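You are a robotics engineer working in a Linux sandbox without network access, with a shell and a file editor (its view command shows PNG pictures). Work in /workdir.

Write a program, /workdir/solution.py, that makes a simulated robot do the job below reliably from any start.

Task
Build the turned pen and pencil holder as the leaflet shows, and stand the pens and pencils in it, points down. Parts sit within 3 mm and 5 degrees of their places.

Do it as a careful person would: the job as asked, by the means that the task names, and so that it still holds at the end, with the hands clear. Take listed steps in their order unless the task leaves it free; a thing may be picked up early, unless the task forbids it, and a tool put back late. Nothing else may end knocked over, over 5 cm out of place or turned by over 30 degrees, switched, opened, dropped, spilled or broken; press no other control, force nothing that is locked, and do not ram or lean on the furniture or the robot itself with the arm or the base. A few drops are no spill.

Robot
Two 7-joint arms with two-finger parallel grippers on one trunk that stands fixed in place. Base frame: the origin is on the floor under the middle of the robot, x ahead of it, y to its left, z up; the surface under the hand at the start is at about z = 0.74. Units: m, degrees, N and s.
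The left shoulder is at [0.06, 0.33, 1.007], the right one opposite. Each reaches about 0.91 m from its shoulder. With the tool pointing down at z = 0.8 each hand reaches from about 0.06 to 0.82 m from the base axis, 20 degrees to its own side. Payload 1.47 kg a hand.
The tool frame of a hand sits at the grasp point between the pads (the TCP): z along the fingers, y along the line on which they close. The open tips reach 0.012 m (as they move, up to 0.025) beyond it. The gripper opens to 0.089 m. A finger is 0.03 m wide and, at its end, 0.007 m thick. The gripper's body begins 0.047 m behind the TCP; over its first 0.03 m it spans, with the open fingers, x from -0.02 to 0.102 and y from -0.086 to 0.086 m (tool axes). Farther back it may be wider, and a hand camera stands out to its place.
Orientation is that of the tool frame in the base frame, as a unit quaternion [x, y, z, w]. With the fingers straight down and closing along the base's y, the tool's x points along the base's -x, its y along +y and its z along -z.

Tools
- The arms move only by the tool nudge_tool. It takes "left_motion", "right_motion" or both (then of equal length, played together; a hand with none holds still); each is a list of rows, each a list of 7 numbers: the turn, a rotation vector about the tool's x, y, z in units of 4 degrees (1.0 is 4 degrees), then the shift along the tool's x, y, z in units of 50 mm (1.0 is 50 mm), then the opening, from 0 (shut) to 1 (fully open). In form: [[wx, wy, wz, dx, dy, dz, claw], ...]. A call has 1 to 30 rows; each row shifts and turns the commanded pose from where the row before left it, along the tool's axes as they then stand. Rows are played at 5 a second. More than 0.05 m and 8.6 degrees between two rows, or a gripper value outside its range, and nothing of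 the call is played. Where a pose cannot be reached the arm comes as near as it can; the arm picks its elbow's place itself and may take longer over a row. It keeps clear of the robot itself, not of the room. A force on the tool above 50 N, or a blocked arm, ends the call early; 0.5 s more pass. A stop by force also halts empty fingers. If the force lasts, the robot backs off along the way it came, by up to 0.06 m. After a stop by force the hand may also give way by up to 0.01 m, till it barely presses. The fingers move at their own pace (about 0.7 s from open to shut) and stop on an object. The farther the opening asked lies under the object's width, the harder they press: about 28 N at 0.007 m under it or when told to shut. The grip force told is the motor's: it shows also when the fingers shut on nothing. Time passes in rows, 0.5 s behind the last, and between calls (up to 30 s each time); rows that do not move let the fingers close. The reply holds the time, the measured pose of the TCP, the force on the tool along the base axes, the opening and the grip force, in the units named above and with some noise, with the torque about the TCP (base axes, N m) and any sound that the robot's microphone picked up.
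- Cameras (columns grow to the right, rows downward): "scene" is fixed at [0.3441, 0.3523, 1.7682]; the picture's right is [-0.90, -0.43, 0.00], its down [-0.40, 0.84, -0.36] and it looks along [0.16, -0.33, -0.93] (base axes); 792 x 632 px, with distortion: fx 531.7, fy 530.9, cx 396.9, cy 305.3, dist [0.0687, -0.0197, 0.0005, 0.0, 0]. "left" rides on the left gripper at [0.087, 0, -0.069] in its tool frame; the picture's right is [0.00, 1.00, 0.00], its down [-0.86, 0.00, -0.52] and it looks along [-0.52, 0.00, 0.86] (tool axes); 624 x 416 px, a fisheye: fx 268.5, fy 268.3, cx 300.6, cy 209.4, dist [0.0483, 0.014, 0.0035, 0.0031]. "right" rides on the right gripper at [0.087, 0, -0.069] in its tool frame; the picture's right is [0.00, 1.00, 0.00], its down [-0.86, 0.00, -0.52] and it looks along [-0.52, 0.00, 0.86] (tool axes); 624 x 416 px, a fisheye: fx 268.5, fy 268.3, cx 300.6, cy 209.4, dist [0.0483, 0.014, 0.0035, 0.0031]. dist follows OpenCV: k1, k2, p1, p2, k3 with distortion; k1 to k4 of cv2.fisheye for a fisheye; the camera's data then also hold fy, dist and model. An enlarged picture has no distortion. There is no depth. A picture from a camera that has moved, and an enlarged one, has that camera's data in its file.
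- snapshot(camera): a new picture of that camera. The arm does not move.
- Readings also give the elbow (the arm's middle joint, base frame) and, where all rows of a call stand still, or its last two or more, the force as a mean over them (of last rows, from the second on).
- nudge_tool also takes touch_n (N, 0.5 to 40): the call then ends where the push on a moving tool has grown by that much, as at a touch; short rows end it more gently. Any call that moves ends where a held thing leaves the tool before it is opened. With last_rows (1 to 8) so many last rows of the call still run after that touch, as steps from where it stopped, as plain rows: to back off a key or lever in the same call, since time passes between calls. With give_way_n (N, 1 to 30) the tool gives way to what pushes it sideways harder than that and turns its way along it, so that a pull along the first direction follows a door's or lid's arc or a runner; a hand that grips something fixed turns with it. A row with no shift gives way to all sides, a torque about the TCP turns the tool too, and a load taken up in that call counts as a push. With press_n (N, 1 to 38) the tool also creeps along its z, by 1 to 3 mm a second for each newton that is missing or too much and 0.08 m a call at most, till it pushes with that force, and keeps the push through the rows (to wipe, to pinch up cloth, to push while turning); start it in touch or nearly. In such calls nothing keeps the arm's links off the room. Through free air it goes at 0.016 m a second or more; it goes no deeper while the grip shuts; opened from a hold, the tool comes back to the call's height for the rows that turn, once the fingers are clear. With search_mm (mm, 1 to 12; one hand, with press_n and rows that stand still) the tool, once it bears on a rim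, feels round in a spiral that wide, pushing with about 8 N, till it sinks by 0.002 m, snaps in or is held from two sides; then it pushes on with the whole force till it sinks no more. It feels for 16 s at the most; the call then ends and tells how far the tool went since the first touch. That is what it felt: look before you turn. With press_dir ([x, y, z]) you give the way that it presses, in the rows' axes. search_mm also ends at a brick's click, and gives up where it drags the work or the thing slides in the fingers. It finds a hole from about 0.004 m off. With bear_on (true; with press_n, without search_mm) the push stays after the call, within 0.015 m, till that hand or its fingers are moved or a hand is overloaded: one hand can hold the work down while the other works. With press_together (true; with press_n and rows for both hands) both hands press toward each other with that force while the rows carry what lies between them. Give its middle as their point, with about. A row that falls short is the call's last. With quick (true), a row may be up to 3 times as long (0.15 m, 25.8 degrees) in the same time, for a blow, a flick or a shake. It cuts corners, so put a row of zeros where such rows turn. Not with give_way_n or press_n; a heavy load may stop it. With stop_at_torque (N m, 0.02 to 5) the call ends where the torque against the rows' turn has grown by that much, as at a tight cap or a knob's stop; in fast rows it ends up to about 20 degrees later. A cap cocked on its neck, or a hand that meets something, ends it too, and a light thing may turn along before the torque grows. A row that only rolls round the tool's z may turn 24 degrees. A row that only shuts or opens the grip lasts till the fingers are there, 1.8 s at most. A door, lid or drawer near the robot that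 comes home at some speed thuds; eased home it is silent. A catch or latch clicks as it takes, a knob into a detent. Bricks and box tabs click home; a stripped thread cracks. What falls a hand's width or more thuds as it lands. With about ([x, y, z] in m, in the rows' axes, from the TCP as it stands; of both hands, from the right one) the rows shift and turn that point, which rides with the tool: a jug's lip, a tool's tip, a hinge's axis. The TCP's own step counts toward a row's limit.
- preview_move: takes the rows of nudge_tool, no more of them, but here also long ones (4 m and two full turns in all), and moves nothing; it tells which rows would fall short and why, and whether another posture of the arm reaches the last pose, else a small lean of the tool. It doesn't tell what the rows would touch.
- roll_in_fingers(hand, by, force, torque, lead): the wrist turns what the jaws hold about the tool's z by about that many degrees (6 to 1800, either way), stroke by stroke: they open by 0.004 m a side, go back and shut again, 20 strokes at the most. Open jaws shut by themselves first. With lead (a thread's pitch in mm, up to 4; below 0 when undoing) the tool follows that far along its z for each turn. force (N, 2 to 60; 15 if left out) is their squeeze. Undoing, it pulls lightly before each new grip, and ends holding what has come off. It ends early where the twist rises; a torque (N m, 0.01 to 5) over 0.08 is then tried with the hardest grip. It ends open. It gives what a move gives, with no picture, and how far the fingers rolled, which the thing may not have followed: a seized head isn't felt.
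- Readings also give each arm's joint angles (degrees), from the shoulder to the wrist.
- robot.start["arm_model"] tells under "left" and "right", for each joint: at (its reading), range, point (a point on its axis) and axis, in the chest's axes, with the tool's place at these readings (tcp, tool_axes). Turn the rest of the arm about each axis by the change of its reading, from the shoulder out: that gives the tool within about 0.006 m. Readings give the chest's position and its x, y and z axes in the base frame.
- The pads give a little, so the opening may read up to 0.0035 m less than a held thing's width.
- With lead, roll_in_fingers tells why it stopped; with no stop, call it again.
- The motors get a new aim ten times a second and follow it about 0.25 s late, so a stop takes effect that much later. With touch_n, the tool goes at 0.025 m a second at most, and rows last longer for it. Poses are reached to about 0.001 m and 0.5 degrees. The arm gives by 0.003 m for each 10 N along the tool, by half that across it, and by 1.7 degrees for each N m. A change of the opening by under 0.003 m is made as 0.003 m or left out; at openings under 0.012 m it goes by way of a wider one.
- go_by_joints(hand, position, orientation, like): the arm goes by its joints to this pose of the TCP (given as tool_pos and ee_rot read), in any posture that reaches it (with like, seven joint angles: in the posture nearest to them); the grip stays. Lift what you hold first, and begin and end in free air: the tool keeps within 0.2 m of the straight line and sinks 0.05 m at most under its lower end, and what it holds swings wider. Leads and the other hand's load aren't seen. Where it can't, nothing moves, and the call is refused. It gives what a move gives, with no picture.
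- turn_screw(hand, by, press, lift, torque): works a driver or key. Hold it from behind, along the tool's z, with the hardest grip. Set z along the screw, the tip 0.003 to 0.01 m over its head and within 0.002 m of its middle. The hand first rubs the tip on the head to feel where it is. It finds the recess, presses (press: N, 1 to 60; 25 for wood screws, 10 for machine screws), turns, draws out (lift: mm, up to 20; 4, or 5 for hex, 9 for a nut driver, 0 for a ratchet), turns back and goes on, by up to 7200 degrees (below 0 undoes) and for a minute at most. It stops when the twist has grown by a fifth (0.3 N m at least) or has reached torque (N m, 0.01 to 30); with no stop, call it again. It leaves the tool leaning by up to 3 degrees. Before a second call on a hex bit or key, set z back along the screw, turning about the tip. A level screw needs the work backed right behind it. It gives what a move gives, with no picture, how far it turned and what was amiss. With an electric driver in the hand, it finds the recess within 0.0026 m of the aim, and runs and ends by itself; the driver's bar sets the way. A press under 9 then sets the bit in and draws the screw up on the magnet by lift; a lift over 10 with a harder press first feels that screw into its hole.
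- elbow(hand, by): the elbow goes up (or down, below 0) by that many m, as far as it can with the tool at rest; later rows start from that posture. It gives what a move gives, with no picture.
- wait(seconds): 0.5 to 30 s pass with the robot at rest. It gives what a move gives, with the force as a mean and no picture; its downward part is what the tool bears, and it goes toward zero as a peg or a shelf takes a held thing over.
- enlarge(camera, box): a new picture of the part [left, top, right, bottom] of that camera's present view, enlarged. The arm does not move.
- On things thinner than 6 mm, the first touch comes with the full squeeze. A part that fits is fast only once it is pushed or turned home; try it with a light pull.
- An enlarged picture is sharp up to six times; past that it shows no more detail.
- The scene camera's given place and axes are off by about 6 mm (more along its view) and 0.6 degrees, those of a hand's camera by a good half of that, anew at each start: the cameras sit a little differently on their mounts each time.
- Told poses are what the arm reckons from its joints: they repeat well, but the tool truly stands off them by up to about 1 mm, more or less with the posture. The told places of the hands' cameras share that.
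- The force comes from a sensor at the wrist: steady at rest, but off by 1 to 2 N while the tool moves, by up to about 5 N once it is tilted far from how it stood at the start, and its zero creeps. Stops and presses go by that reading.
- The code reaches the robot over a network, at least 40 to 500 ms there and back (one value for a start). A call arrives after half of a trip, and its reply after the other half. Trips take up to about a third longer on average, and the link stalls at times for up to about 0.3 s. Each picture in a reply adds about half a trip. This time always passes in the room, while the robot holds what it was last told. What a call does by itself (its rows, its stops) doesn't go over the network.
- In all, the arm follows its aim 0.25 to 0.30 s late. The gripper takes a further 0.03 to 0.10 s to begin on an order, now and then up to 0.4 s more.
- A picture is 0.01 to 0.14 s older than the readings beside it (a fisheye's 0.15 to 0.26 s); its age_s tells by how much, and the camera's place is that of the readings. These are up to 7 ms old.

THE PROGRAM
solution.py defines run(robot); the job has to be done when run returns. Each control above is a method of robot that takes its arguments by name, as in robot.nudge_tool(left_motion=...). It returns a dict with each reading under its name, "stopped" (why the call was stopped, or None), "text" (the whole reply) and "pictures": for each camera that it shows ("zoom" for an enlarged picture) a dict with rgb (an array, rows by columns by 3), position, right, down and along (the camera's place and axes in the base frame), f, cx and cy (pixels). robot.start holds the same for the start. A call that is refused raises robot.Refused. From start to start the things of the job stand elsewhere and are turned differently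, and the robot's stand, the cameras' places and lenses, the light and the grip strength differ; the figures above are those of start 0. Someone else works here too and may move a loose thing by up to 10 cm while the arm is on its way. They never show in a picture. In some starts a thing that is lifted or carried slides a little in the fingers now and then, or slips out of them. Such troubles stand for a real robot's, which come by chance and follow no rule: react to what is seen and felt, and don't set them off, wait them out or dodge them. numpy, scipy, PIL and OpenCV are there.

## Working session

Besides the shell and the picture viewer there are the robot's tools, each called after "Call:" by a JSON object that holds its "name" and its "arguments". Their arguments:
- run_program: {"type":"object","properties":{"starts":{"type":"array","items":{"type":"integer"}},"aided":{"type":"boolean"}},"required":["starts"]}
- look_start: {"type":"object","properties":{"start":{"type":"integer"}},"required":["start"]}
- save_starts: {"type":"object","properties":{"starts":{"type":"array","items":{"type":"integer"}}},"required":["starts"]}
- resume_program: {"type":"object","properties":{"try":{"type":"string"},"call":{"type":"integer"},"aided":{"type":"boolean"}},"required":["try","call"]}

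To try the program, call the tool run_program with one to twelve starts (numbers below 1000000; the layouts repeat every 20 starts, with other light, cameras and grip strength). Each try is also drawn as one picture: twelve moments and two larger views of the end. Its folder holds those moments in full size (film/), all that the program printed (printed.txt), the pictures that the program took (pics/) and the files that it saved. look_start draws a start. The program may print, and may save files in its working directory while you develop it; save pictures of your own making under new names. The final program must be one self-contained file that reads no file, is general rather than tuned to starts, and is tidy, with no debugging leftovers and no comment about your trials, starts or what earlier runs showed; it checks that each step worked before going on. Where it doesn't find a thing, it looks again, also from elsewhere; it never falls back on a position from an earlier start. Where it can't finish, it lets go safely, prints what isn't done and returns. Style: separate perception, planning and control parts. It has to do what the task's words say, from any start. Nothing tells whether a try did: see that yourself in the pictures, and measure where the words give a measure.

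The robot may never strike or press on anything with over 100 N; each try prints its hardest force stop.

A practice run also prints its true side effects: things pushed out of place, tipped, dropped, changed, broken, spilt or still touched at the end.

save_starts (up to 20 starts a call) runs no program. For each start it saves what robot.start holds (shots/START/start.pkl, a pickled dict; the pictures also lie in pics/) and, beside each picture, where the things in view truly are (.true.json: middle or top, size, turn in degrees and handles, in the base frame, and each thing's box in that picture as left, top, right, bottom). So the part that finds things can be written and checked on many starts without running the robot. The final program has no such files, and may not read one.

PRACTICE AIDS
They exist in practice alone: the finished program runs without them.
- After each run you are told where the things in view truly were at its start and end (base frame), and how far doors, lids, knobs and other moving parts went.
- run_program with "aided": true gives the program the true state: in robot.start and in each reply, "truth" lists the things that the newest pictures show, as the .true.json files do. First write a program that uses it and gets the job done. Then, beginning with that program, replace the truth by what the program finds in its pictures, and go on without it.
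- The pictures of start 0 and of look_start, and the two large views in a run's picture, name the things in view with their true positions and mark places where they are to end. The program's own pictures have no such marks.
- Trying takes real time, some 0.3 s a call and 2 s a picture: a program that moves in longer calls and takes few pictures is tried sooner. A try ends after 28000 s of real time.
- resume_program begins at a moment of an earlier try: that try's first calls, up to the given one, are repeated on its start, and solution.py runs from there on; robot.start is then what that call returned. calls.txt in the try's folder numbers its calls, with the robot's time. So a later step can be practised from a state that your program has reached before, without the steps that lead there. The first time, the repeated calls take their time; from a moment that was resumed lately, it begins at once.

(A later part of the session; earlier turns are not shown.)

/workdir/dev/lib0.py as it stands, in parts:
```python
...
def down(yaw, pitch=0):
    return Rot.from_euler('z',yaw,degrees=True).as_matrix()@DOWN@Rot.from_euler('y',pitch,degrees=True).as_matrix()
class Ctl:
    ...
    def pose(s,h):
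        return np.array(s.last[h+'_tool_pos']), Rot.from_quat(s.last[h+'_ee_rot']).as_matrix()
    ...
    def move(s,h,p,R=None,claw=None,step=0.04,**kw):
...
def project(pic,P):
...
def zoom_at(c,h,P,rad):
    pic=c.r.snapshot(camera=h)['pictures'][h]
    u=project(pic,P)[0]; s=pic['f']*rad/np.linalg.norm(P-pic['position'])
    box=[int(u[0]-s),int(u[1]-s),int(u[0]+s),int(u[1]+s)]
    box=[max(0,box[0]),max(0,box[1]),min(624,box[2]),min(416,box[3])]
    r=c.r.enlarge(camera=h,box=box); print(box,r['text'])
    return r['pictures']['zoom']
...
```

```bash
cd /workdir && cut -c1-150 runs/004_start0/printed.txt | head -60; python3 - <<'E'
import glob,cv2,numpy as np
fs=sorted(glob.glob('runs/004_start0/pics/*zoom.png'))
print(fs)
def fit(f):
    im=cv2.imread(f); o=np.zeros((624,624,3),np.uint8); o[:im.shape[0],:im.shape[1]]=im[:624,:624]; return o
ims=[fit(f) for f in fs]
cv2.imwrite('dev/a.png',np.vstack([np.hstack(ims[0:6:2]),np.hstack(ims[1:6:2])]))
cv2.imwrite('dev/b.png',np.vstack([np.hstack(ims[6:12:2]),np.hstack(ims[7:12:2])]))
cv2.imwrite('dev/c.png',np.vstack([np.hstack(ims[12:16:2]),np.hstack(ims[13:16:2])]))
E
```

```text
move right t 1.9 err mm [-0.6 -1.1 -0.3] deg [0.23 0.   0.11] None F [0.1, 0.3, 0.1] []
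grooved cup rim [0.45519261 0.00680739 0.88123894]
move left t 4.2 err mm [ 0.2 -0.3  0.7] deg [-0.11  0.04  0.08] None F [-0.2, 0.2, 0.1] []
move left t 5.4 err mm [-0.7  0.1  0.3] deg [ 0.26  0.02 -0.28] None F [0.1, -0.2, 0.2] []
[231, 19, 366, 153] 3.67 times; it has an f, cx and cy of its own
move left t 8.6 err mm [ 0.3  0.8 -1.1] deg [-0.09 -0.21  0.23] None F [0.0, 0.2, -0.1] []
grooved cup rim [0.35148523 0.11051477 0.81278369]
move left t 10.4 err mm [-0.4 -0.1  1. ] deg [-0.26 -0.08 -0.1 ] None F [-0.3, -0.4, 0.2] []
move left t 12.2 err mm [ 0.2 -0.3 -0.2] deg [0.1  0.21 0.01] None F [-0.1, -0.3, 0.4] []
[232, 161, 367, 295] 4.41 times; it has an f, cx and cy of its own
move left t 16.4 err mm [-0.4 -0.   0.1] deg [0.2  0.17 0.04] None F [0.1, 0.0, 0.5] []
red band [0.49837334 0.36520605 0.87823894]
move left t 18.8 err mm [0.1 0.5 0.6] deg [-0.25 -0.07 -0.04] None F [0.0, -0.5, 0.1] []
move left t 20.1 err mm [-0.3  0.4 -1.3] deg [ 0.09 -0.13  0.08] None F [-0.1, 0.3, 0.2] []
[232, 17, 367, 152] 3.63 times; it has an f, cx and cy of its own
move left t 23.2 err mm [ 0.7 -0.6  0.8] deg [ 0.03 -0.47  0.08] None F [0.1, 0.2, 0.0] []
red band [0.36055391 0.41536822 0.80978369]
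move left t 25.1 err mm [-0.4  0.3  0.9] deg [ 0.15  0.24 -0.25] None F [0.1, -0.4, 0.3] []
move left t 26.1 err mm [  1.3  -1.1 113.3] deg [0.   0.63 0.04] None F [0.1, -0.5, 0.3] []
[250, 64, 353, 167] 5.29 times; it has an f, cx and cy of its own
move left t 28.9 err mm [-0.4  0.   1.1] deg [-0.01  0.15  0.19] None F [-0.2, 0.1, 0.2] []
cup foot [0.64351194 0.1799195  0.89023894]
move left t 31.7 err mm [-0.4  0.5 -0.4] deg [0.   0.   0.02] None F [0.6, 0.4, 0.0] []
move left t 32.8 err mm [ 0.2 -0.4  0.5] deg [-0.01 -0.11 -0.1 ] None F [-0.1, 0.0, 0.7] []
[234, 17, 368, 152] 3.64 times; it has an f, cx and cy of its own
move left t 35.9 err mm [-0.1 -0.5 -0.4] deg [-0.13 -0.22 -0.21] None F [-0.1, 0.0, 0.0] []
cup foot [0.49907573 0.2053875  0.82178369]
move left t 37.7 err mm [-0.7 -0.6  1.1] deg [0.14 0.19 0.06] None F [0.1, 0.0, 0.3] []
move left t 39.4 err mm [-0.5  0.3 -0.7] deg [0.15 0.3  0.06] None F [0.1, -0.2, 0.5] []
[232, 162, 366, 296] 4.43 times; it has an f, cx and cy of its own
move left t 42.8 err mm [0.1 0.1 0.7] deg [-0.13 -0.04  0.1 ] None F [0.3, 0.1, 0.8] []
walnut band [0.77156885 0.379      0.87823894]
move left t 46.1 err mm [-11.8  -5.8  -0.4] deg [-0.34 -1.26 -0.23] None F [-0.1, 0.1, 0.2] []
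move left t 47.4 err mm [-0.3  0.1 -0.9] deg [-0.11 -0.11 -0.23] None F [-0.1, 0.0, -0.4] []
[232, 17, 367, 152] 3.63 times; it has an f, cx and cy of its own
move left t 50.3 err mm [ -1.6   0.1 -60.5] deg [ 0.   -0.23 -0.11] None F [0.1, 0.2, 0.7] []
walnut band [0.62490448 0.379      0.80978369]
move left t 53.2 err mm [ 1.3 -1.3 -0.5] deg [0.26 0.09 0.32] None F [0.3, 0.2, 0.4] []
move left t 55.5 err mm [-0.7  1.   0.3] deg [-0.18  0.09 -0.18] None F [-0.1, 0.0, 0.4] []
[232, 160, 367, 295] 4.41 times; it has an f, cx and cy of its own
move left t 59.1 err mm [-1.  -0.7  0.2] deg [ 0.07 -0.17 -0.22] None F [0.3, 0.4, 0.5] []
tall maple ring [0.75178443 0.16075161 0.88723894]
move left t 61.3 err mm [-47.   80.2   0. ] deg [ -6.83 -12.07  21.67] None F [0.6, 0.0, 0.1] []
move left t 62.2 err mm [-46.3  81.1  61.7] deg [ -6.77 -11.96  21.82] None F [0.1, 0.2, 0.2] []
[224, 79, 324, 179] 5.53 times; it has an f, cx and cy of its own
move left t 65.1 err mm [-46.3  81.2  -1.1] deg [ -6.77 -11.96  21.82] None F [0.0, 0.3, 0.2] []
tall maple ring [0.67845224 0.28776668 0.81878369]
move left t 66.0 err mm [ 27.  -45.7  -1.1] deg [19.69 11.27 23.02] None F [0.0, 0.3, 0.1] []
move left t 67.0 err mm [ 26.4 -44.9 129.6] deg [19.62 11.28 22.85] None F [0.0, 0.1, 0.3] []
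[224, 80, 324, 181] 5.49 times; it has an f, cx and cy of its own
move left t 69.8 err mm [ 26.5 -44.5  -1.8] deg [19.69 11.27 23.02] None F [0.0, 0.2, 0.1] []
move left t 72.3 err mm [-0.1  0.8 -0.6] deg [-0.11 -0.23 -0.11] None F [0.0, 0.1, -0.1] []
drilled top [ 0.56424839 -0.16821557  0.89023894]
move right t 74.8 err mm [ 1.2 -1.  -0.4] deg [ 0.02  0.36 -0.2 ] None F [0.2, 0.6, 0.5] []
move right t 76.0 err mm [-0.5  0.4  0.1] deg [-0.16 -0.28 -0.2 ] None F [-0.4, 0.6, 0.2] []
[234, 17, 367, 150] 3.68 times; it has an f, cx and cy of its own
move right t 79.0 err mm [-0.  -0.6  0.2] deg [ 0.28 -0.16  0.27] None F [-0.1, 0.0, 0.0] []
drilled top [ 0.43723332 -0.24154776  0.82178369]
move right t 80.8 err mm [-0.4  0.1  0. ] deg [-0.26 -0.25 -0.08] None F [-0.3, 0.5, 0.1] []
move right t 82.4 err mm [0.5 0.9 0.3] deg [ 0.1   0.22 -0.06] None F [-0.2, 0.5, 0.3] []
['runs/004_start0/pics/007_zoom.png', 'runs/004_start0/pics/014_zoom.png', 'runs/004_start0/pics/022_zoom.png', 'runs/004_start0/pics/029_zoom.png', 'runs/004_start0/pics/036_zoom.png', 'runs/004_start0/pics/043_zoom.png', 'runs/004_start0/pics/050_zoom.png', 'runs/004_start0/pics/057_zoom.png', 'runs/004_start0/pics/064_zoom.png', 'runs/004_start0/pics/071_zoom.png', 'runs/004_start0/pics/080_zoom.png', 'runs/004_start0/pics/087_zoom.png', 'runs/004_start0/pics/094_zoom.png', 'runs/004_start0/pics/101_zoom.png', 'runs/004_start0/pics/108_zoom.png', 'runs/004_start0/pics/115_zoom.png']
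```

View /workdir/dev/a.png

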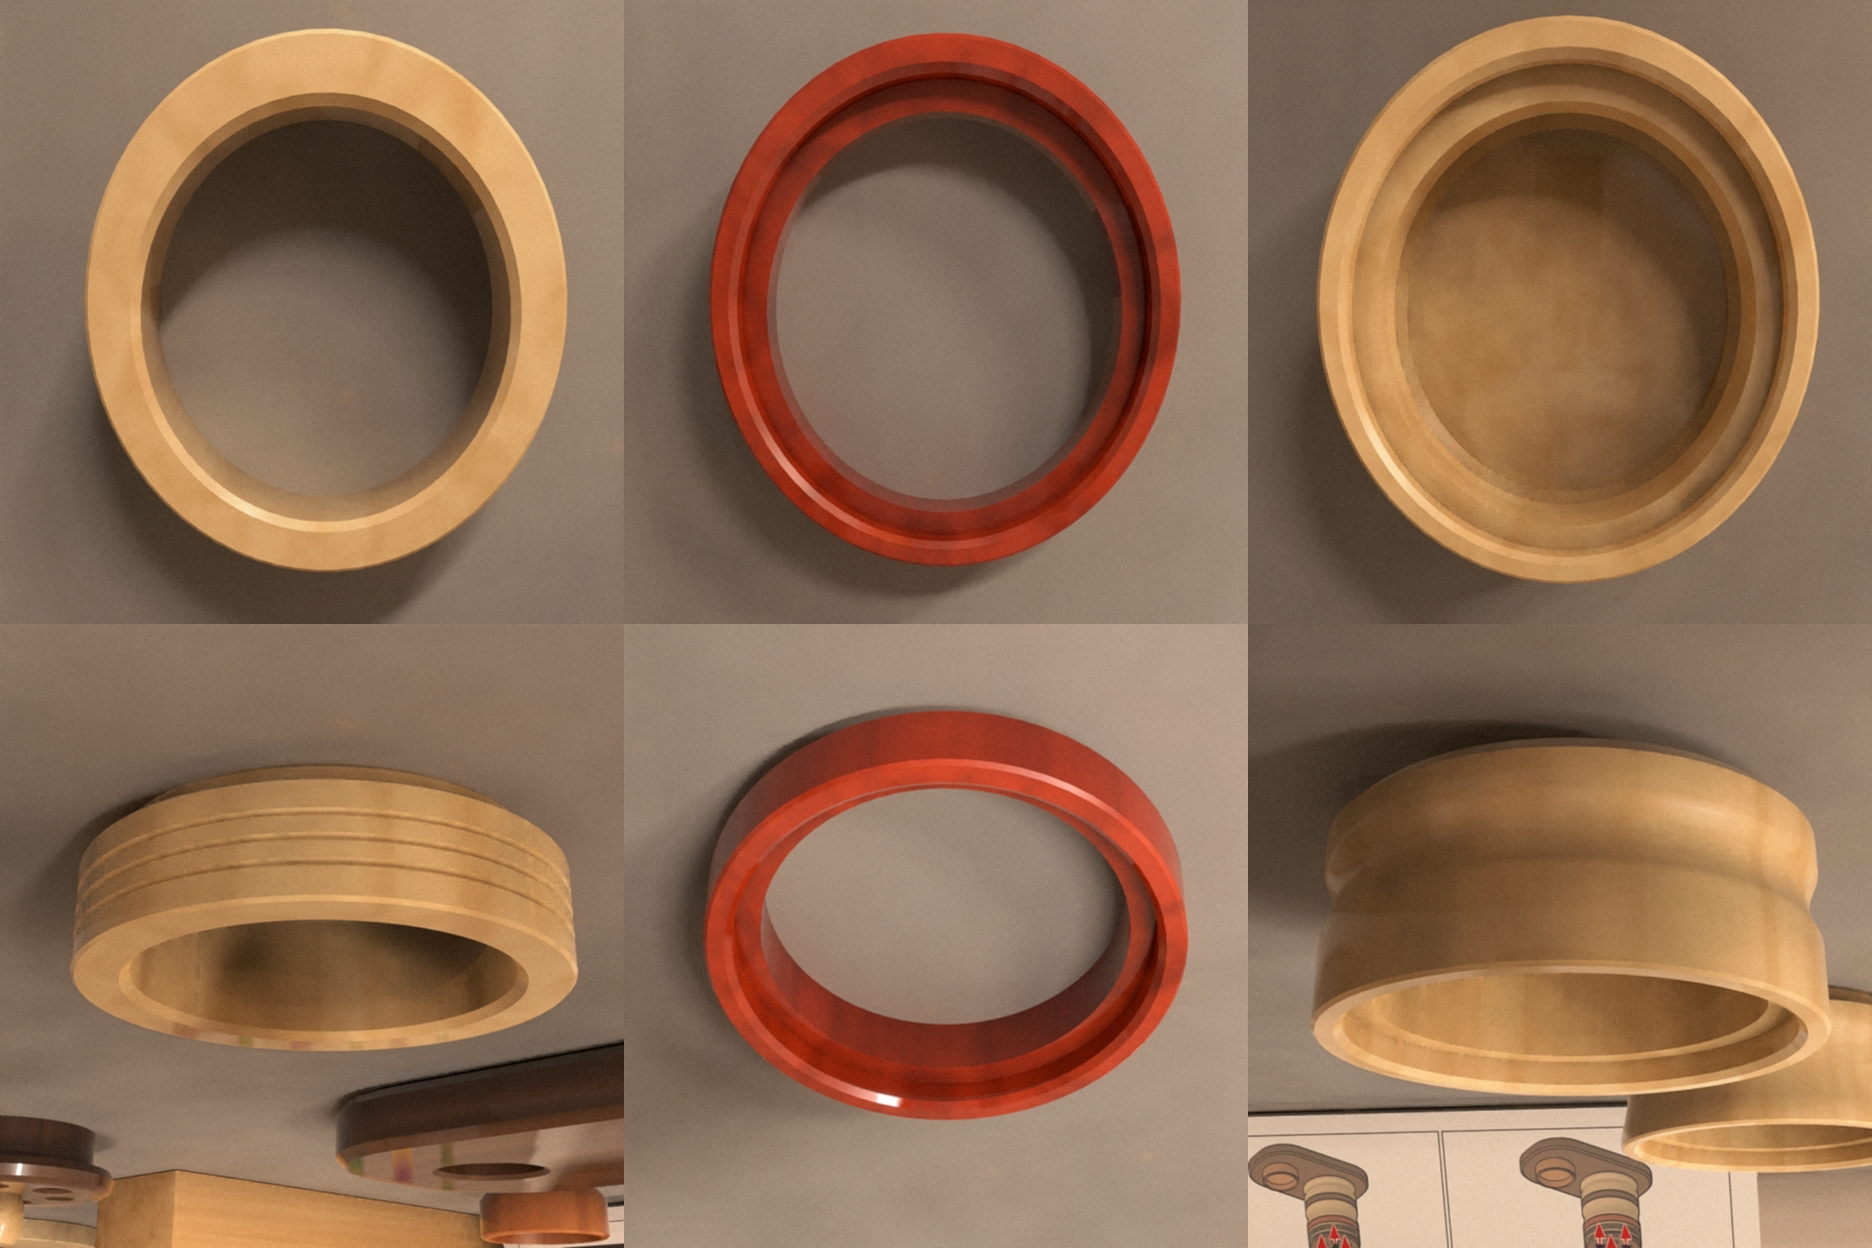

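View /workdir/dev/b.png

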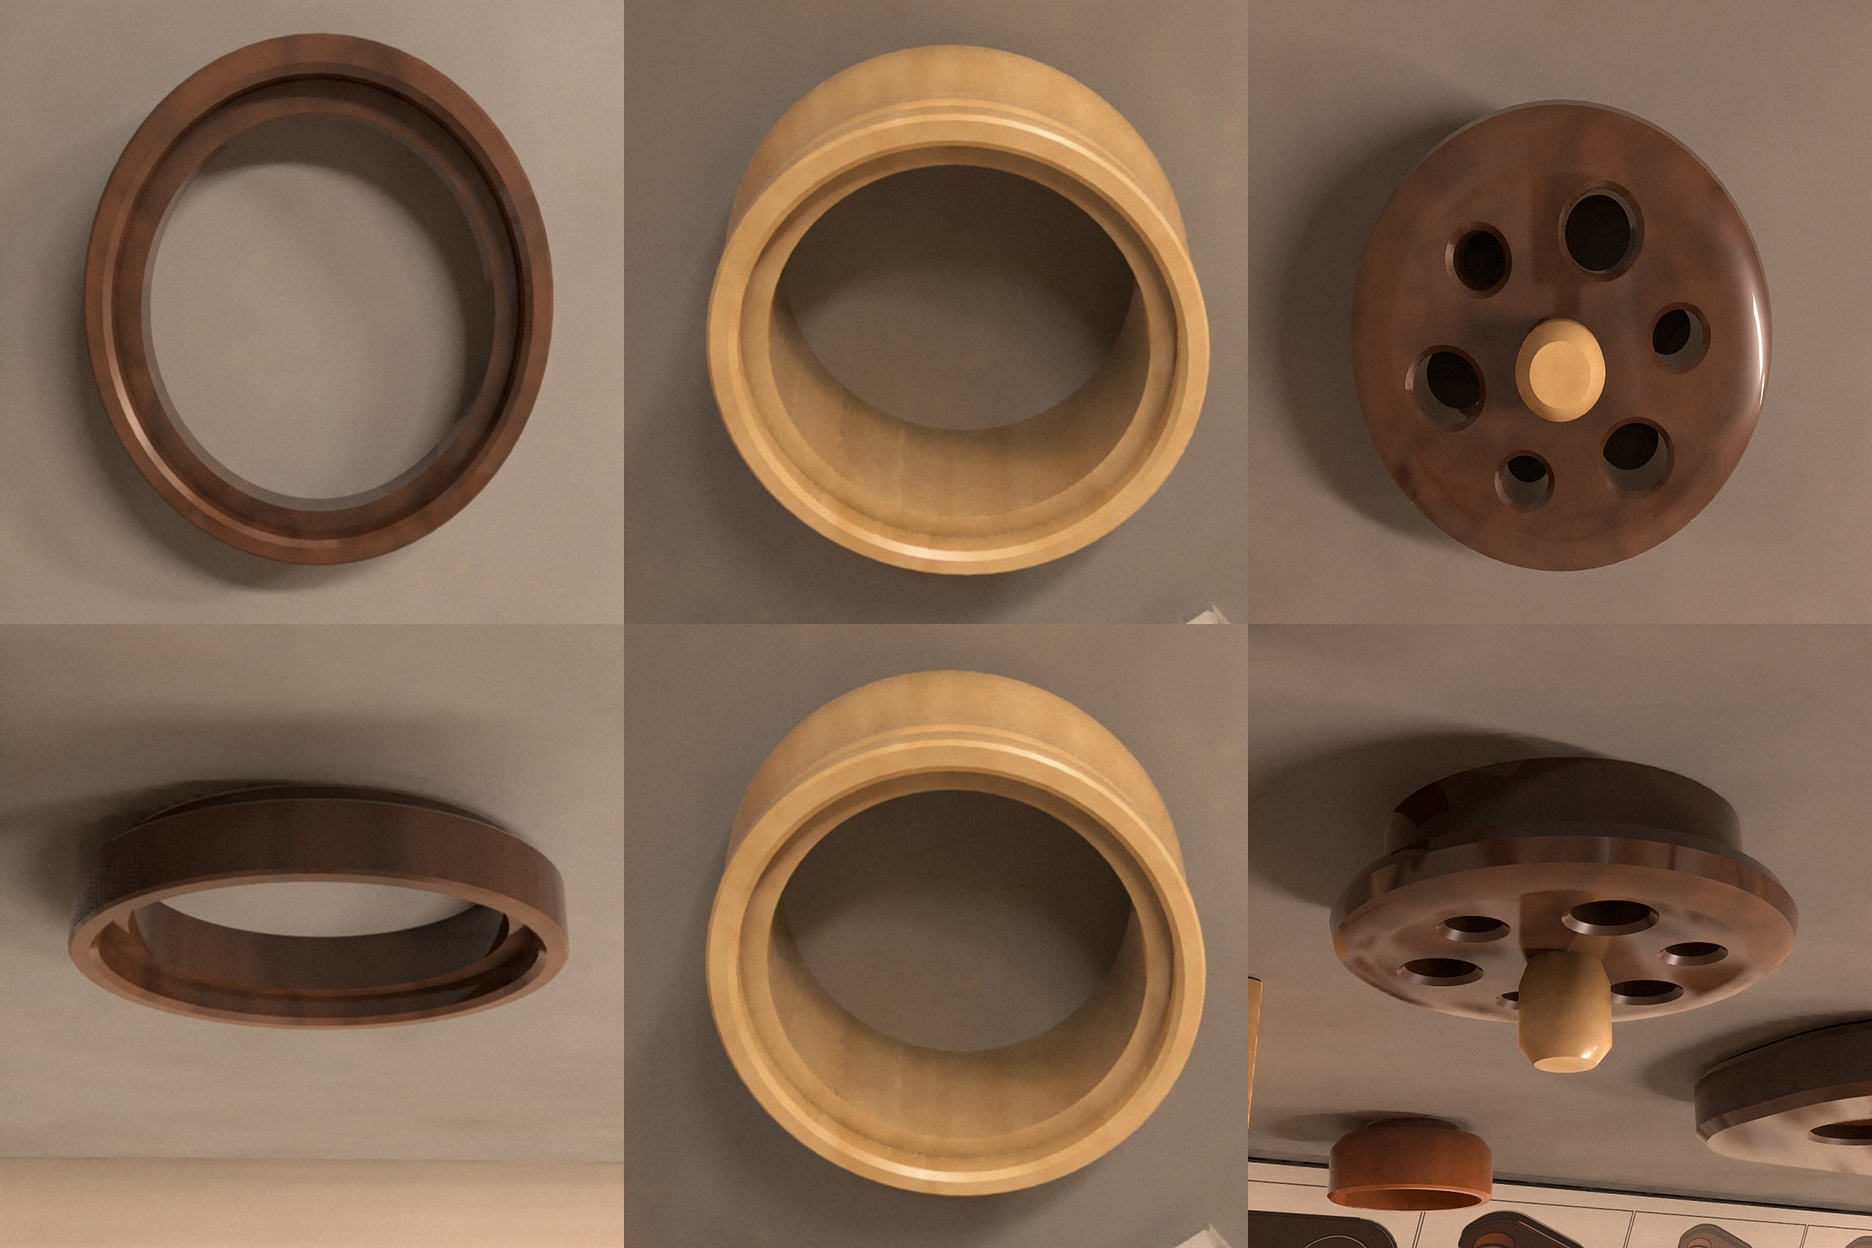

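View /workdir/dev/c.png

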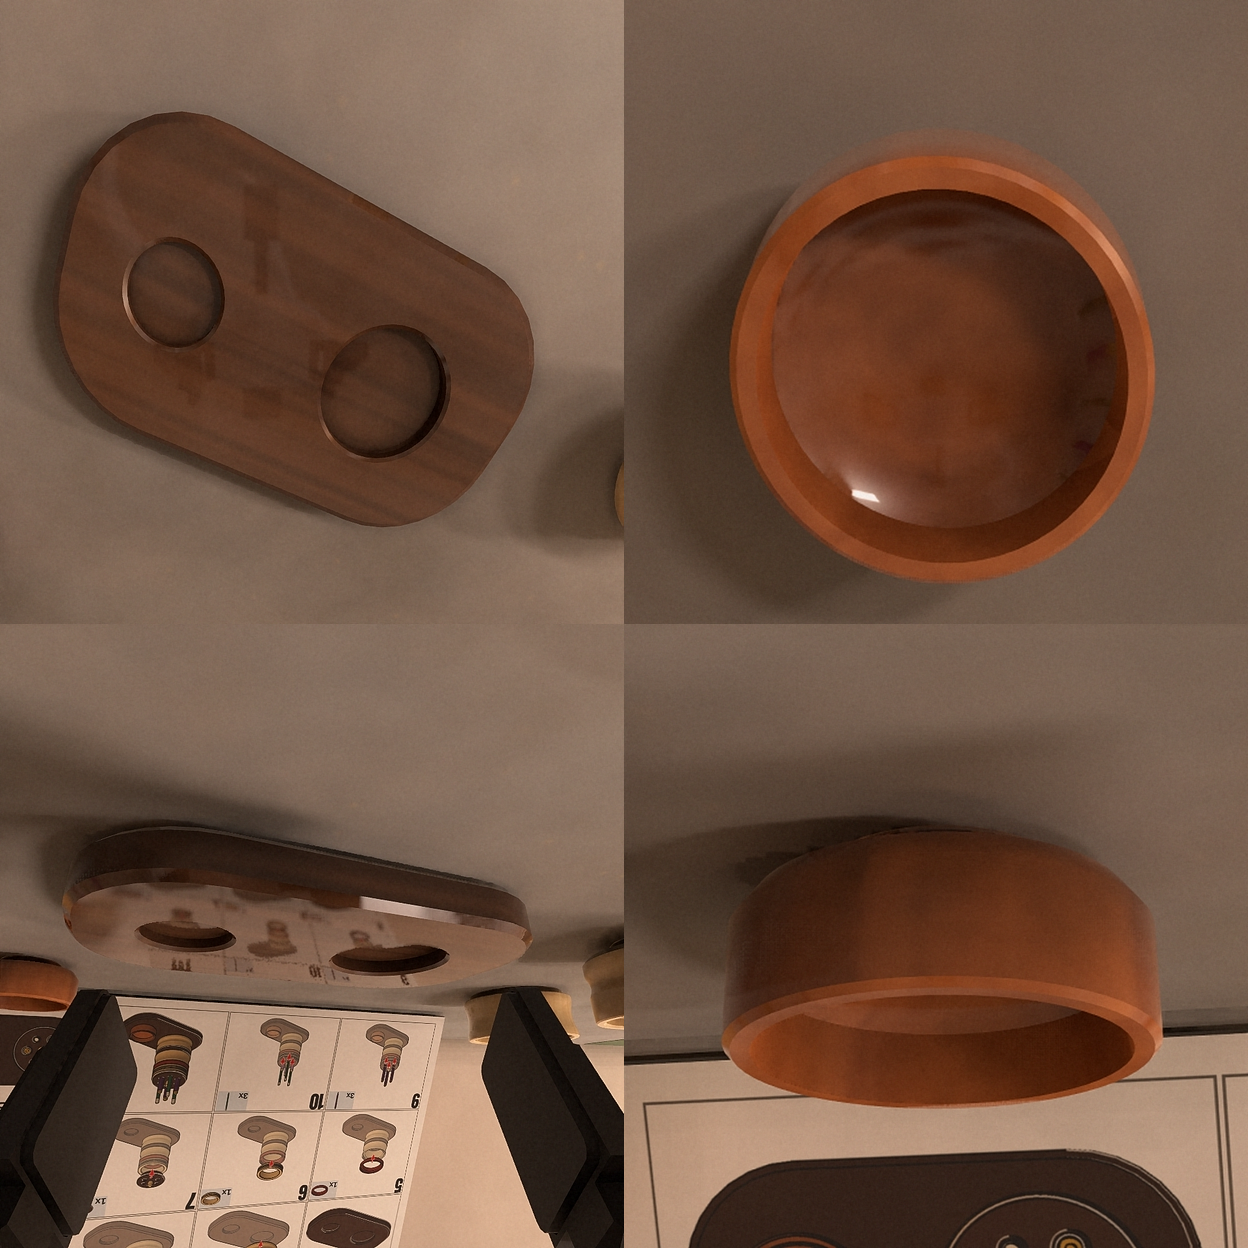

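```bash
cd /workdir && cat > dev/kin.py <<'E'
import numpy as np
from scipy.spatial.transform import Rotation as Rot
class Arm:
    def __init__(self, start, hand):
        m = start['arm_model'][hand]
        self.at = np.radians(m['at']); self.range = np.radians(m['range'])
        C = np.array(start['chest axes']).T; o=np.array(start['chest position'])
        self.point = np.array(m['point'])@C.T+o
        ax = np.array(m['axis'])@C.T; self.axis=ax/np.linalg.norm(ax,axis=1,keepdims=True)
        self.tcp = C@np.array(m['tcp'])+o
        self.R = Rot.from_matrix(C@np.array(m['tool_axes']).T).as_matrix()
    def fk(self,q):
        q=np.atleast_2d(q); n=len(q)
        R=np.tile(np.eye(3),(n,1,1)); t=np.zeros((n,3)); P=[];A=[]
        for j in range(7):
            P.append(R@self.point[j]+t); A.append(R@self.axis[j])
            Rj=Rot.from_rotvec((q[:,j]-self.at[j])[:,None]*self.axis[j]).as_matrix()
            t=t+np.einsum('nij,nj->ni',R,self.point[j]-Rj@self.point[j]); R=R@Rj
        return R@self.tcp+t,R@self.R,np.stack(P,1),np.stack(A,1)
    def ik(self,p,R,q0,rest=None,iters=60):
        q=np.array(np.broadcast_to(q0,(len(p),7)))
        for it in range(iters):
            pc,Rc,P,A=self.fk(q)
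            e=np.hstack([p-pc,0.25*Rot.from_matrix(R@Rc.transpose(0,2,1)).as_rotvec()])
            J=np.concatenate([np.cross(A,pc[:,None]-P),0.25*A],2).transpose(0,2,1)
            Ji=J.transpose(0,2,1)@np.linalg.inv(J@J.transpose(0,2,1)+2e-4*np.eye(6))
            dq=np.einsum('nij,nj->ni',Ji,e)
            if it<iters-10:
                g=np.zeros_like(q); g[:,2]=-0.3*q[:,2]; g[:,4]=-0.1*q[:,4]
                dq+=g-np.einsum('nij,nj->ni',Ji@J,g)
            dq/=np.maximum(1,np.abs(dq).max(1,keepdims=True)/0.3)
            q=np.clip(q+dq,self.range[:,0],self.range[:,1])
        return q,np.linalg.norm(e,axis=1)
E
cat > dev/t1.py <<'E'
import pickle,sys; sys.path.insert(0,'dev')
from kin import *
from lib0 import *
np.set_printoptions(precision=4,suppress=True,linewidth=150)
d=pickle.load(open('shots/0/start.pkl','rb'))
for h in ['left','right']:
    a=Arm(d,h)
    p,R,P,A=a.fk(np.zeros(7)); print(h,p,R[0],P[0],A[0],sep='\n')
    print(a.fk(np.radians([0,0,0,90,0,90,0]))[:2])
a=Arm(d,'left')
print(a.fk(np.radians([53.8, -29.6, -56.7, 116.4, -24.5, 81.8, -175.5]))[:2])
for tilt in [0,15,30,45,60,90]:
  for z in [0.76,0.9,1.03]:
    rs=np.arange(0.2,0.92,0.005)
    p=np.stack([0.06+rs,0.33+0*rs,z+0*rs],1); R=np.tile(down(180,tilt),(len(rs),1,1))
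    q,e=a.ik(p,R,np.radians([0,0,0,90,0,90-tilt,0]))
    ok=e<5e-4
    print(tilt,z,R[0][:,2],rs[ok].min(),rs[ok].max(),np.degrees(q[ok][0]).round(),np.degrees(q[ok][len(q[ok])//2]).round(),np.degrees(q[ok][-1]).round())
E
python3 dev/t1.py
```

```text
left
[[-0.0409  0.33    1.8892]]
[[-1.      0.0003  0.0001]
 [-0.0003 -1.      0.0001]
 [ 0.0001  0.0001  1.    ]]
[[ 0.0599  0.33    1.007 ]
 [ 0.0599  0.33    1.007 ]
 [ 0.0599  0.33    1.3   ]
 [ 0.1124  0.33    1.3   ]
 [ 0.0349  0.3301  1.6424]
 [ 0.0349  0.3301  1.6424]
 [-0.041   0.33    1.7394]]
[[ 0.      0.     -1.    ]
 [-0.0004  1.      0.    ]
 [-0.0001  0.     -1.    ]
 [-0.0003  1.     -0.    ]
 [ 0.     -0.     -1.    ]
 [-0.0003  1.     -0.    ]
 [-0.0001 -0.0001 -1.    ]]
(array([[0.5308, 0.3301, 1.1306]]), array([[[ 1.    ,  0.0003, -0.0001],
        [ 0.0003, -1.    , -0.0001],
        [-0.0001,  0.0001, -1.    ]]]))
right
[[-0.0409 -0.3301  1.8894]]
[[-1.      0.0005  0.0001]
 [-0.0005 -1.     -0.0001]
 [ 0.0001 -0.0001  1.    ]]
[[ 0.0601 -0.33    1.007 ]
 [ 0.0601 -0.33    1.007 ]
 [ 0.0601 -0.33    1.3001]
 [ 0.1126 -0.33    1.3   ]
 [ 0.0351 -0.33    1.6425]
 [ 0.0351 -0.33    1.6425]
 [-0.0409 -0.3301  1.7396]]
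[[ 0.      0.      1.    ]
 [-0.0003  1.      0.    ]
 [ 0.     -0.      1.    ]
 [-0.0004  1.      0.0001]
 [ 0.     -0.0001  1.    ]
 [-0.0004  1.      0.0001]
 [ 0.0001 -0.0001  1.    ]]
(array([[ 0.5312, -0.3298,  1.1307]]), array([[[ 1.    ,  0.0002, -0.0001],
        [ 0.0002, -1.    ,  0.0001],
        [-0.0001, -0.0001, -1.    ]]]))
(array([[0.4506, 0.4498, 1.0496]]), array([[[-1.    ,  0.0018, -0.0013],
        [ 0.0018,  1.    , -0.0026],
        [ 0.0013, -0.0026, -1.    ]]]))
0 0.76 [ 0.  0. -1.] 0.21000000000000002 0.7250000000000005 [  0. -22.  -0. 181.   0.  21.  -0.] [  0.  21.  -0. 129.  -0.  31.  -0.] [ 0. 80. -0. 23.  0. 77. -0.]
0 0.9 [ 0.  0. -1.] 0.2 0.7050000000000005 [  0. -58.  -0. 171.   0.  68.  -0.] [  0.   2.  -0. 126.  -0.  52.  -0.] [ 0. 60. -0. 36. -0. 84. -0.]
0 1.03 [ 0.  0. -1.] 0.2 0.6650000000000005 [  0. -58.  -0. 149.   0.  89.  -0.] [  0.  -8.   0. 116.  -0.  73.  -0.] [ 0. 52. -0. 28. -0. 99. -0.]
15 0.76 [ 0.2588 -0.     -0.9659] 0.2700000000000001 0.7850000000000006 [  0. -10.  -0. 181.  -0.  -6.  -0.] [  0.  25.  -0. 129.  -0.  11.  -0.] [ 0. 81. -0. 26. -0. 58. -0.]
15 0.9 [ 0.2588 -0.     -0.9659] 0.21500000000000002 0.7750000000000006 [  0. -77.  -0. 181.   0.  61.  -0.] [  0.   1.  -0. 133.  -0.  31.  -0.] [ 0. 66. -0. 30. -0. 69. -0.]
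15 1.03 [ 0.2588 -0.     -0.9659] 0.2 0.7350000000000005 [  0. -75.  -0. 159.   0.  81.  -0.] [  0. -13.   0. 125.  -0.  53.  -0.] [ 0. 51. -0. 35. -0. 79. -0.]
30 0.76 [ 0.5   -0.    -0.866] 0.3050000000000001 0.8300000000000005 [  0.  10.   0. 181.  -0. -40.  -0.] [  0.  30.   0. 130.  -0. -11.  -0.] [ 0. 79. -0. 35. -0. 35. -0.]
30 0.9 [ 0.5   -0.    -0.866] 0.3050000000000001 0.8300000000000005 [  0. -53.  -0. 181.   0.  22.  -0.] [  0.  10.   0. 130.   0.  10.  -0.] [ 0. 67. -0. 36. -0. 47. -0.]
30 1.03 [ 0.5   -0.    -0.866] 0.2 0.8050000000000006 [  0. -95.  -0. 168.   0.  76.  -0.] [  0. -14.  -0. 133.   0.  31.  -0.] [ 0. 58. -0. 31. -0. 62. -0.]
45 0.76 [ 0.7071 -0.     -0.7071] 0.2750000000000001 0.8600000000000005 [  0.  47.  -0. 181.  -0. -93.  -0.] [  0.  37.   0. 135.  -0. -37.  -0.] [ 0. 84. -0. 36. -0. 15. -0.]
45 0.9 [ 0.7071 -0.     -0.7071] 0.36500000000000016 0.8750000000000007 [  0. -27.  -0. 180.  -0. -18.  -0.] [  0.  18.   0. 129.  -0. -13.  -0.] [ 0. 74. -0. 31. -0. 30. -0.]
45 1.03 [ 0.7071 -0.     -0.7071] 0.21500000000000002 0.8600000000000005 [   0. -115.   -0.  179.    0.   71.   -0.] [  0. -11.  -0. 140.   0.   6.  -0.] [ 0. 64. -0. 28. -0. 43. -0.]
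60 0.76 [ 0.866 -0.    -0.5  ] 0.3850000000000002 0.8700000000000006 [  0.  53.  -0. 162.  -0. -95.  -0.] [  0.  51.   0. 122.  -0. -53.  -0.] [ 0. 92.  0. 32.  0. -4. -0.]
60 0.9 [ 0.866 -0.    -0.5  ] 0.38000000000000017 0.8950000000000007 [  0.  -0.  -0. 180.  -0. -60.  -0.] [  0.  28.   0. 129.  -0. -37.  -0.] [ 0. 78.  0. 35.  0.  7. -0.]
60 1.03 [ 0.866 -0.    -0.5  ] 0.36000000000000015 0.8950000000000007 [  0. -59.  -0. 181.   0.  -2.  -0.] [  0.   8.   0. 130.  -0. -18.   0.] [ 0. 71. -0. 26. -0. 23. -0.]
90 0.76 [ 1. -0. -0.] 0.5950000000000004 0.8100000000000005 [  0.  75.  -0. 109.  -0. -94.  -0.] [  0.  82.  -0.  84.  -0. -75.  -0.] [  0. 110.  -0.  23.  -0. -43.   0.]
90 0.9 [ 1. -0. -0.] 0.5450000000000004 0.8650000000000007 [  0.  46.  -0. 138.  -0. -95.  -0.] [  0.  57.  -0. 104.  -0. -71.  -0.] [  0.  89.  -0.  36.  -0. -35.   0.]
90 1.03 [ 1. -0. -0.] 0.37000000000000016 0.8900000000000006 [  0.   1.  -0. 181.  -0. -92.  -0.] [  0.  28.   0. 130.  -0. -68.  -0.] [  0.  78.   0.  34.  -0. -23.   0.]
```

```bash
cd /workdir && cat >> dev/lib0.py <<'E'
def orient(az,tilt): return down(az+180,tilt)
def joints_go(c,h,p,R,like):
    c.last=c.r.go_by_joints(hand=h,position=[float(v) for v in p],orientation=[float(v) for v in Rot.from_matrix(R).as_quat()],like=[float(v) for v in like])
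    print('joints',h,c.last['clock'],c.last[h+'_tool_pos'],c.last[h+'_joint angles'],c.last['stopped'])
def save_state(c,name):
    import pickle
    pickle.dump({k:v for k,v in c.last.items() if k!='pictures'},open(name,'wb'))
E
cat dev/lib0.py > solution.py; cat >> solution.py <<'E'
def run(robot):
    c=Ctl(robot)
    joints_go(c,'left',[0.48,0.3,1.0],orient(0,20),[0,0,0,120,0,40,0])
    joints_go(c,'right',[0.45,-0.25,1.0],orient(0,0),[0,0,0,120,0,40,0])
    joints_go(c,'left',[0.45,0.03,0.97],orient(-90,100),[0,0,0,120,60,-60,0])
    print(c.last['text'])
    out=[]
    for az in [0,90]:
        for claw in [1,0.6,0.3,0.12,0]:
            c.move('right',[0.45,-0.25,1.0],orient(az,0),claw=claw)
            c.last=robot.wait(seconds=1)
            if claw==1: zoom_at(c,'left',np.array([0.45,-0.25,1.08]),0.2)
            z=zoom_at(c,'left',np.array([0.45,-0.25,1.03]),0.1)
            out.append((z,c.pose('right'),c.last['right_grip_width']))
            if az==0: robot.snapshot(camera='right')
    import pickle; pickle.dump(out,open('grip.pkl','wb'))
E
```

```text
(no output)
```

Call:
{"name": "run_program", "arguments": {"starts": [0]}}

```text
start 0: the program ran to its end; ended at 54 s after 52 calls; force stops 0; side effects: none; picture: runs/005_start0/film.png
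truly, at the start (base frame, m): desk base middle [0.594, -0.001, 0.75], turned -93.0 degrees; cup foot middle [0.575, 0.192, 0.76], turned 80.0 degrees; walnut band middle [0.702, 0.379, 0.748], turned 139.0 degrees; tall maple ring middle [0.717, 0.221, 0.757], turned -96.0 degrees; red band middle [0.433, 0.389, 0.748], turned 44.0 degrees; grooved cup rim middle [0.406, 0.056, 0.751], turned 76.0 degrees; drilled top middle [0.504, -0.203, 0.76], turned -49.0 degrees; paper clip dish middle [0.733, -0.133, 0.752], turned -149.0 degrees; turned pen middle [0.623, -0.256, 0.819], turned 89.0 degrees; green pencil middle [0.661, -0.255, 0.826], turned 89.0 degrees; turned pen middle [0.702, -0.257, 0.819], turned 89.0 degrees; green pencil middle [0.742, -0.256, 0.826], turned 89.0 degrees; turned pen middle [0.782, -0.259, 0.819], turned 89.0 degrees; green pencil middle [0.821, -0.259, 0.826], turned 89.0 degrees; star knob middle [0.515, -0.465, 0.752], turned 90.0 degrees
truly, at the end (base frame, m): desk base middle [0.594, -0.001, 0.75], turned -93.0 degrees; cup foot middle [0.575, 0.192, 0.76], turned 80.0 degrees; walnut band middle [0.702, 0.379, 0.748], turned 139.0 degrees; tall maple ring middle [0.717, 0.221, 0.757], turned -96.0 degrees; red band middle [0.433, 0.389, 0.748], turned 44.0 degrees; grooved cup rim middle [0.406, 0.056, 0.751], turned 76.0 degrees; drilled top middle [0.504, -0.203, 0.76], turned -49.0 degrees; paper clip dish middle [0.733, -0.133, 0.752], turned -149.0 degrees; turned pen middle [0.623, -0.256, 0.819], turned 89.0 degrees; green pencil middle [0.661, -0.255, 0.826], turned 89.0 degrees; turned pen middle [0.702, -0.257, 0.819], turned 89.0 degrees; green pencil middle [0.742, -0.256, 0.826], turned 89.0 degrees;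 turned pen middle [0.782, -0.259, 0.819], turned 89.0 degrees; green pencil middle [0.821, -0.259, 0.826], turned 89.0 degrees; star knob middle [0.515, -0.465, 0.752], turned 90.0 degrees; drying block middle [0.723, -0.257, 0.765], turned -91.0 degrees
 11.8 [0.4499, 0.0304, 0.97] [-69.0, 91.7, 83.8, 141.6, 30.7, 21.3, -125.5] None
clock: 11.8
left_tool_pos: [0.4499, 0.0304, 0.97]
left_ee_rot: [0.453, -0.454, 0.543, 0.542]
left_contact_force: [-0.7, -0.5, 0.7]
left_wrist_torque: [0.09, 0.02, 0.13]
left_grip_width: 0.0887
left_grasp_force: 0.1
left_joint angles: [-69.0, 91.7, 83.8, 141.6, 30.7, 21.3, -125.5]
left_elbow: [0.2131, 0.5849, 0.9919]
right_tool_pos: [0.4499, -0.25, 1.0]
right_ee_rot: [1.0, 0.001, -0.001, 0.0]
right_contact_force: [-0.1, -0.1, -0.2]
right_wrist_torque: [0.01, -0.01, 0.0]
right_grip_width: 0.0887
right_grasp_force: 0.1
right_joint angles: [9.0, -14.8, 2.3, 126.8, 0.7, 68.1, 10.9]
right_elbow: [0.0359, -0.332, 1.304]
chest position: [0.0, 0.0, 1.007]
chest axes: [[1.0, 0.0, 0.0], [0.0, 1.0, 0.0], [0.0, 0.0, 1.0]]
move right t 12.7 err mm [-0.1  0.  -0.1] deg [0.   0.11 0.11] None F [-0.1, 0.0, -0.1] []
[154, 0, 447, 228] 1.59 times; it has an f, cx and cy of its own
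[227, 45, 374, 193] 3.63 times; it has an f, cx and cy of its own
move right t 17.6 err mm [-0.2 -0.1 -0.1] deg [ 0.23 -0.34 -0.46] None F [-0.1, 0.0, 0.0] []
[227, 45, 374, 193] 3.63 times; it has an f, cx and cy of its own
move right t 21.3 err mm [ 0.2  0.  -0.1] deg [0.   0.11 0.11] None F [0.0, 0.3, -0.1] []
[227, 45, 374, 193] 3.63 times; it has an f, cx and cy of its own
move right t 25.5 err mm [ 0.2 -0.1 -0.2] deg [0.   0.11 0.11] None F [-0.2, 0.3, 0.1] []
[227, 45, 374, 193] 3.63 times; it has an f, cx and cy of its own
move right t 29.6 err mm [ 0.1  0.  -0.2] deg [-0.46 -0.11  0.11] None F [-0.1, 0.4, 0.2] []
[227, 45, 374, 193] 3.63 times; it has an f, cx and cy of its own
move right t 35.7 err mm [-0.1  0.5  0.1] deg [-0.   -0.16 -0.16] None F [-0.1, 0.2, 0.2] []
[154, 0, 447, 228] 1.59 times; it has an f, cx and cy of its own
[227, 45, 374, 193] 3.63 times; it has an f, cx and cy of its own
move right t 40.2 err mm [ 0.4 -0.5  0.2] deg [0.57 0.08 0.16] None F [0.1, 0.3, 0.4] []
[227, 45, 374, 193] 3.63 times; it has an f, cx and cy of its own
move right t 43.5 err mm [0.  0.5 0.4] deg [-0.32 -0.16  0.16] None F [0.1, 0.2, 0.2] []
[227, 45, 374, 193] 3.63 times; it has an f, cx and cy of its own
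move right t 47.4 err mm [0.  0.2 0.3] deg [ 0.16  0.16 -0.4 ] None F [-0.1, 0.3, 0.4] []
[227, 45, 374, 193] 3.63 times; it has an f, cx and cy of its own
move right t 51.3 err mm [-0.3 -0.1 -0.6] deg [-0.32 -0.16  0.08] None F [0.0, 0.4, 0.4] []
[227, 45, 374, 193] 3.63 times; it has an f, cx and cy of its own
```

```bash
cd /workdir && ls runs/005_start0 runs/005_start0/pics | head -30; cat > dev/t2.py <<'E'
import pickle,sys,cv2,glob,json; sys.path.insert(0,'dev')
from lib0 import *
out=pickle.load(open('runs/005_start0/grip.pkl','rb'))
def rect(pic,p,R,ax,ur,vr,s,grid=10):
    u=np.arange(ur[0],ur[1],1/s); v=np.arange(vr[0],vr[1],1/s); U,V=np.meshgrid(u,v)
    P=p+U.reshape(-1,1)*R[:,ax]/1000+V.reshape(-1,1)*R[:,2]/1000
    uv=project(pic,P).reshape(*U.shape,2).astype(np.float32)
    im=cv2.remap(pic['rgb'],uv[...,0],uv[...,1],cv2.INTER_LINEAR)
    im=(255*(im/255.)**0.6).astype(np.uint8)
    for g in range(int(np.ceil(ur[0]/grid))*grid,ur[1],grid):
        x=int((g-ur[0])*s); im[::3,x]=(0,255,255) if g else (255,0,0)
        if g%(2*grid)==0: cv2.putText(im,str(g),(x,12),0,0.4,(255,255,0),1)
    for g in range(int(np.ceil(vr[0]/grid))*grid,vr[1],grid):
        y=int((g-vr[0])*s); im[y,::3]=(0,255,255) if g else (255,0,0)
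        cv2.putText(im,str(g),(0,y),0,0.4,(255,255,0),1)
    return im
print([o[2] for o in out])
ims=[rect(o[0],*o[1],1,(-95,95),(-110,35),4) for o in [out[5],out[6],out[7],out[9]]]
cv2.imwrite('dev/a.png',np.vstack([np.hstack(ims[:2]),np.hstack(ims[2:])])[:,:,::-1])
def load(f):
    d={k:(np.array(v) if isinstance(v,list) else v) for k,v in json.load(open(f[:-4]+'.json')).items()}; d['rgb']=cv2.imread(f)[:,:,::-1].copy(); return d
fs=sorted(glob.glob('runs/005_start0/pics/*zoom.png'))
a=rect(load(fs[0]),*out[0][1],0,(-150,150),(-290,40),2.7); b=rect(load(fs[6]),*out[5][1],1,(-150,150),(-290,40),2.7)
cv2.imwrite('dev/b.png',np.hstack([a,b])[:,:,::-1])
E
python3 dev/t2.py
```

```text
runs/005_start0:
calls.txt
film
film.png
grip.pkl
pics
printed.txt
solution.py

runs/005_start0/pics:
000_left.json
000_left.png
000_right.json
000_right.png
000_scene.json
000_scene.png
008_left.json
008_left.png
009_zoom.json
009_zoom.png
010_left.json
010_left.png
011_zoom.json
011_zoom.png
012_right.json
012_right.png
015_left.json
015_left.png
017_zoom.json
017_zoom.png
[0.0887, 0.0528, 0.0267, 0.0107, 0.0, 0.0887, 0.0528, 0.0267, 0.0107, 0.0]
```

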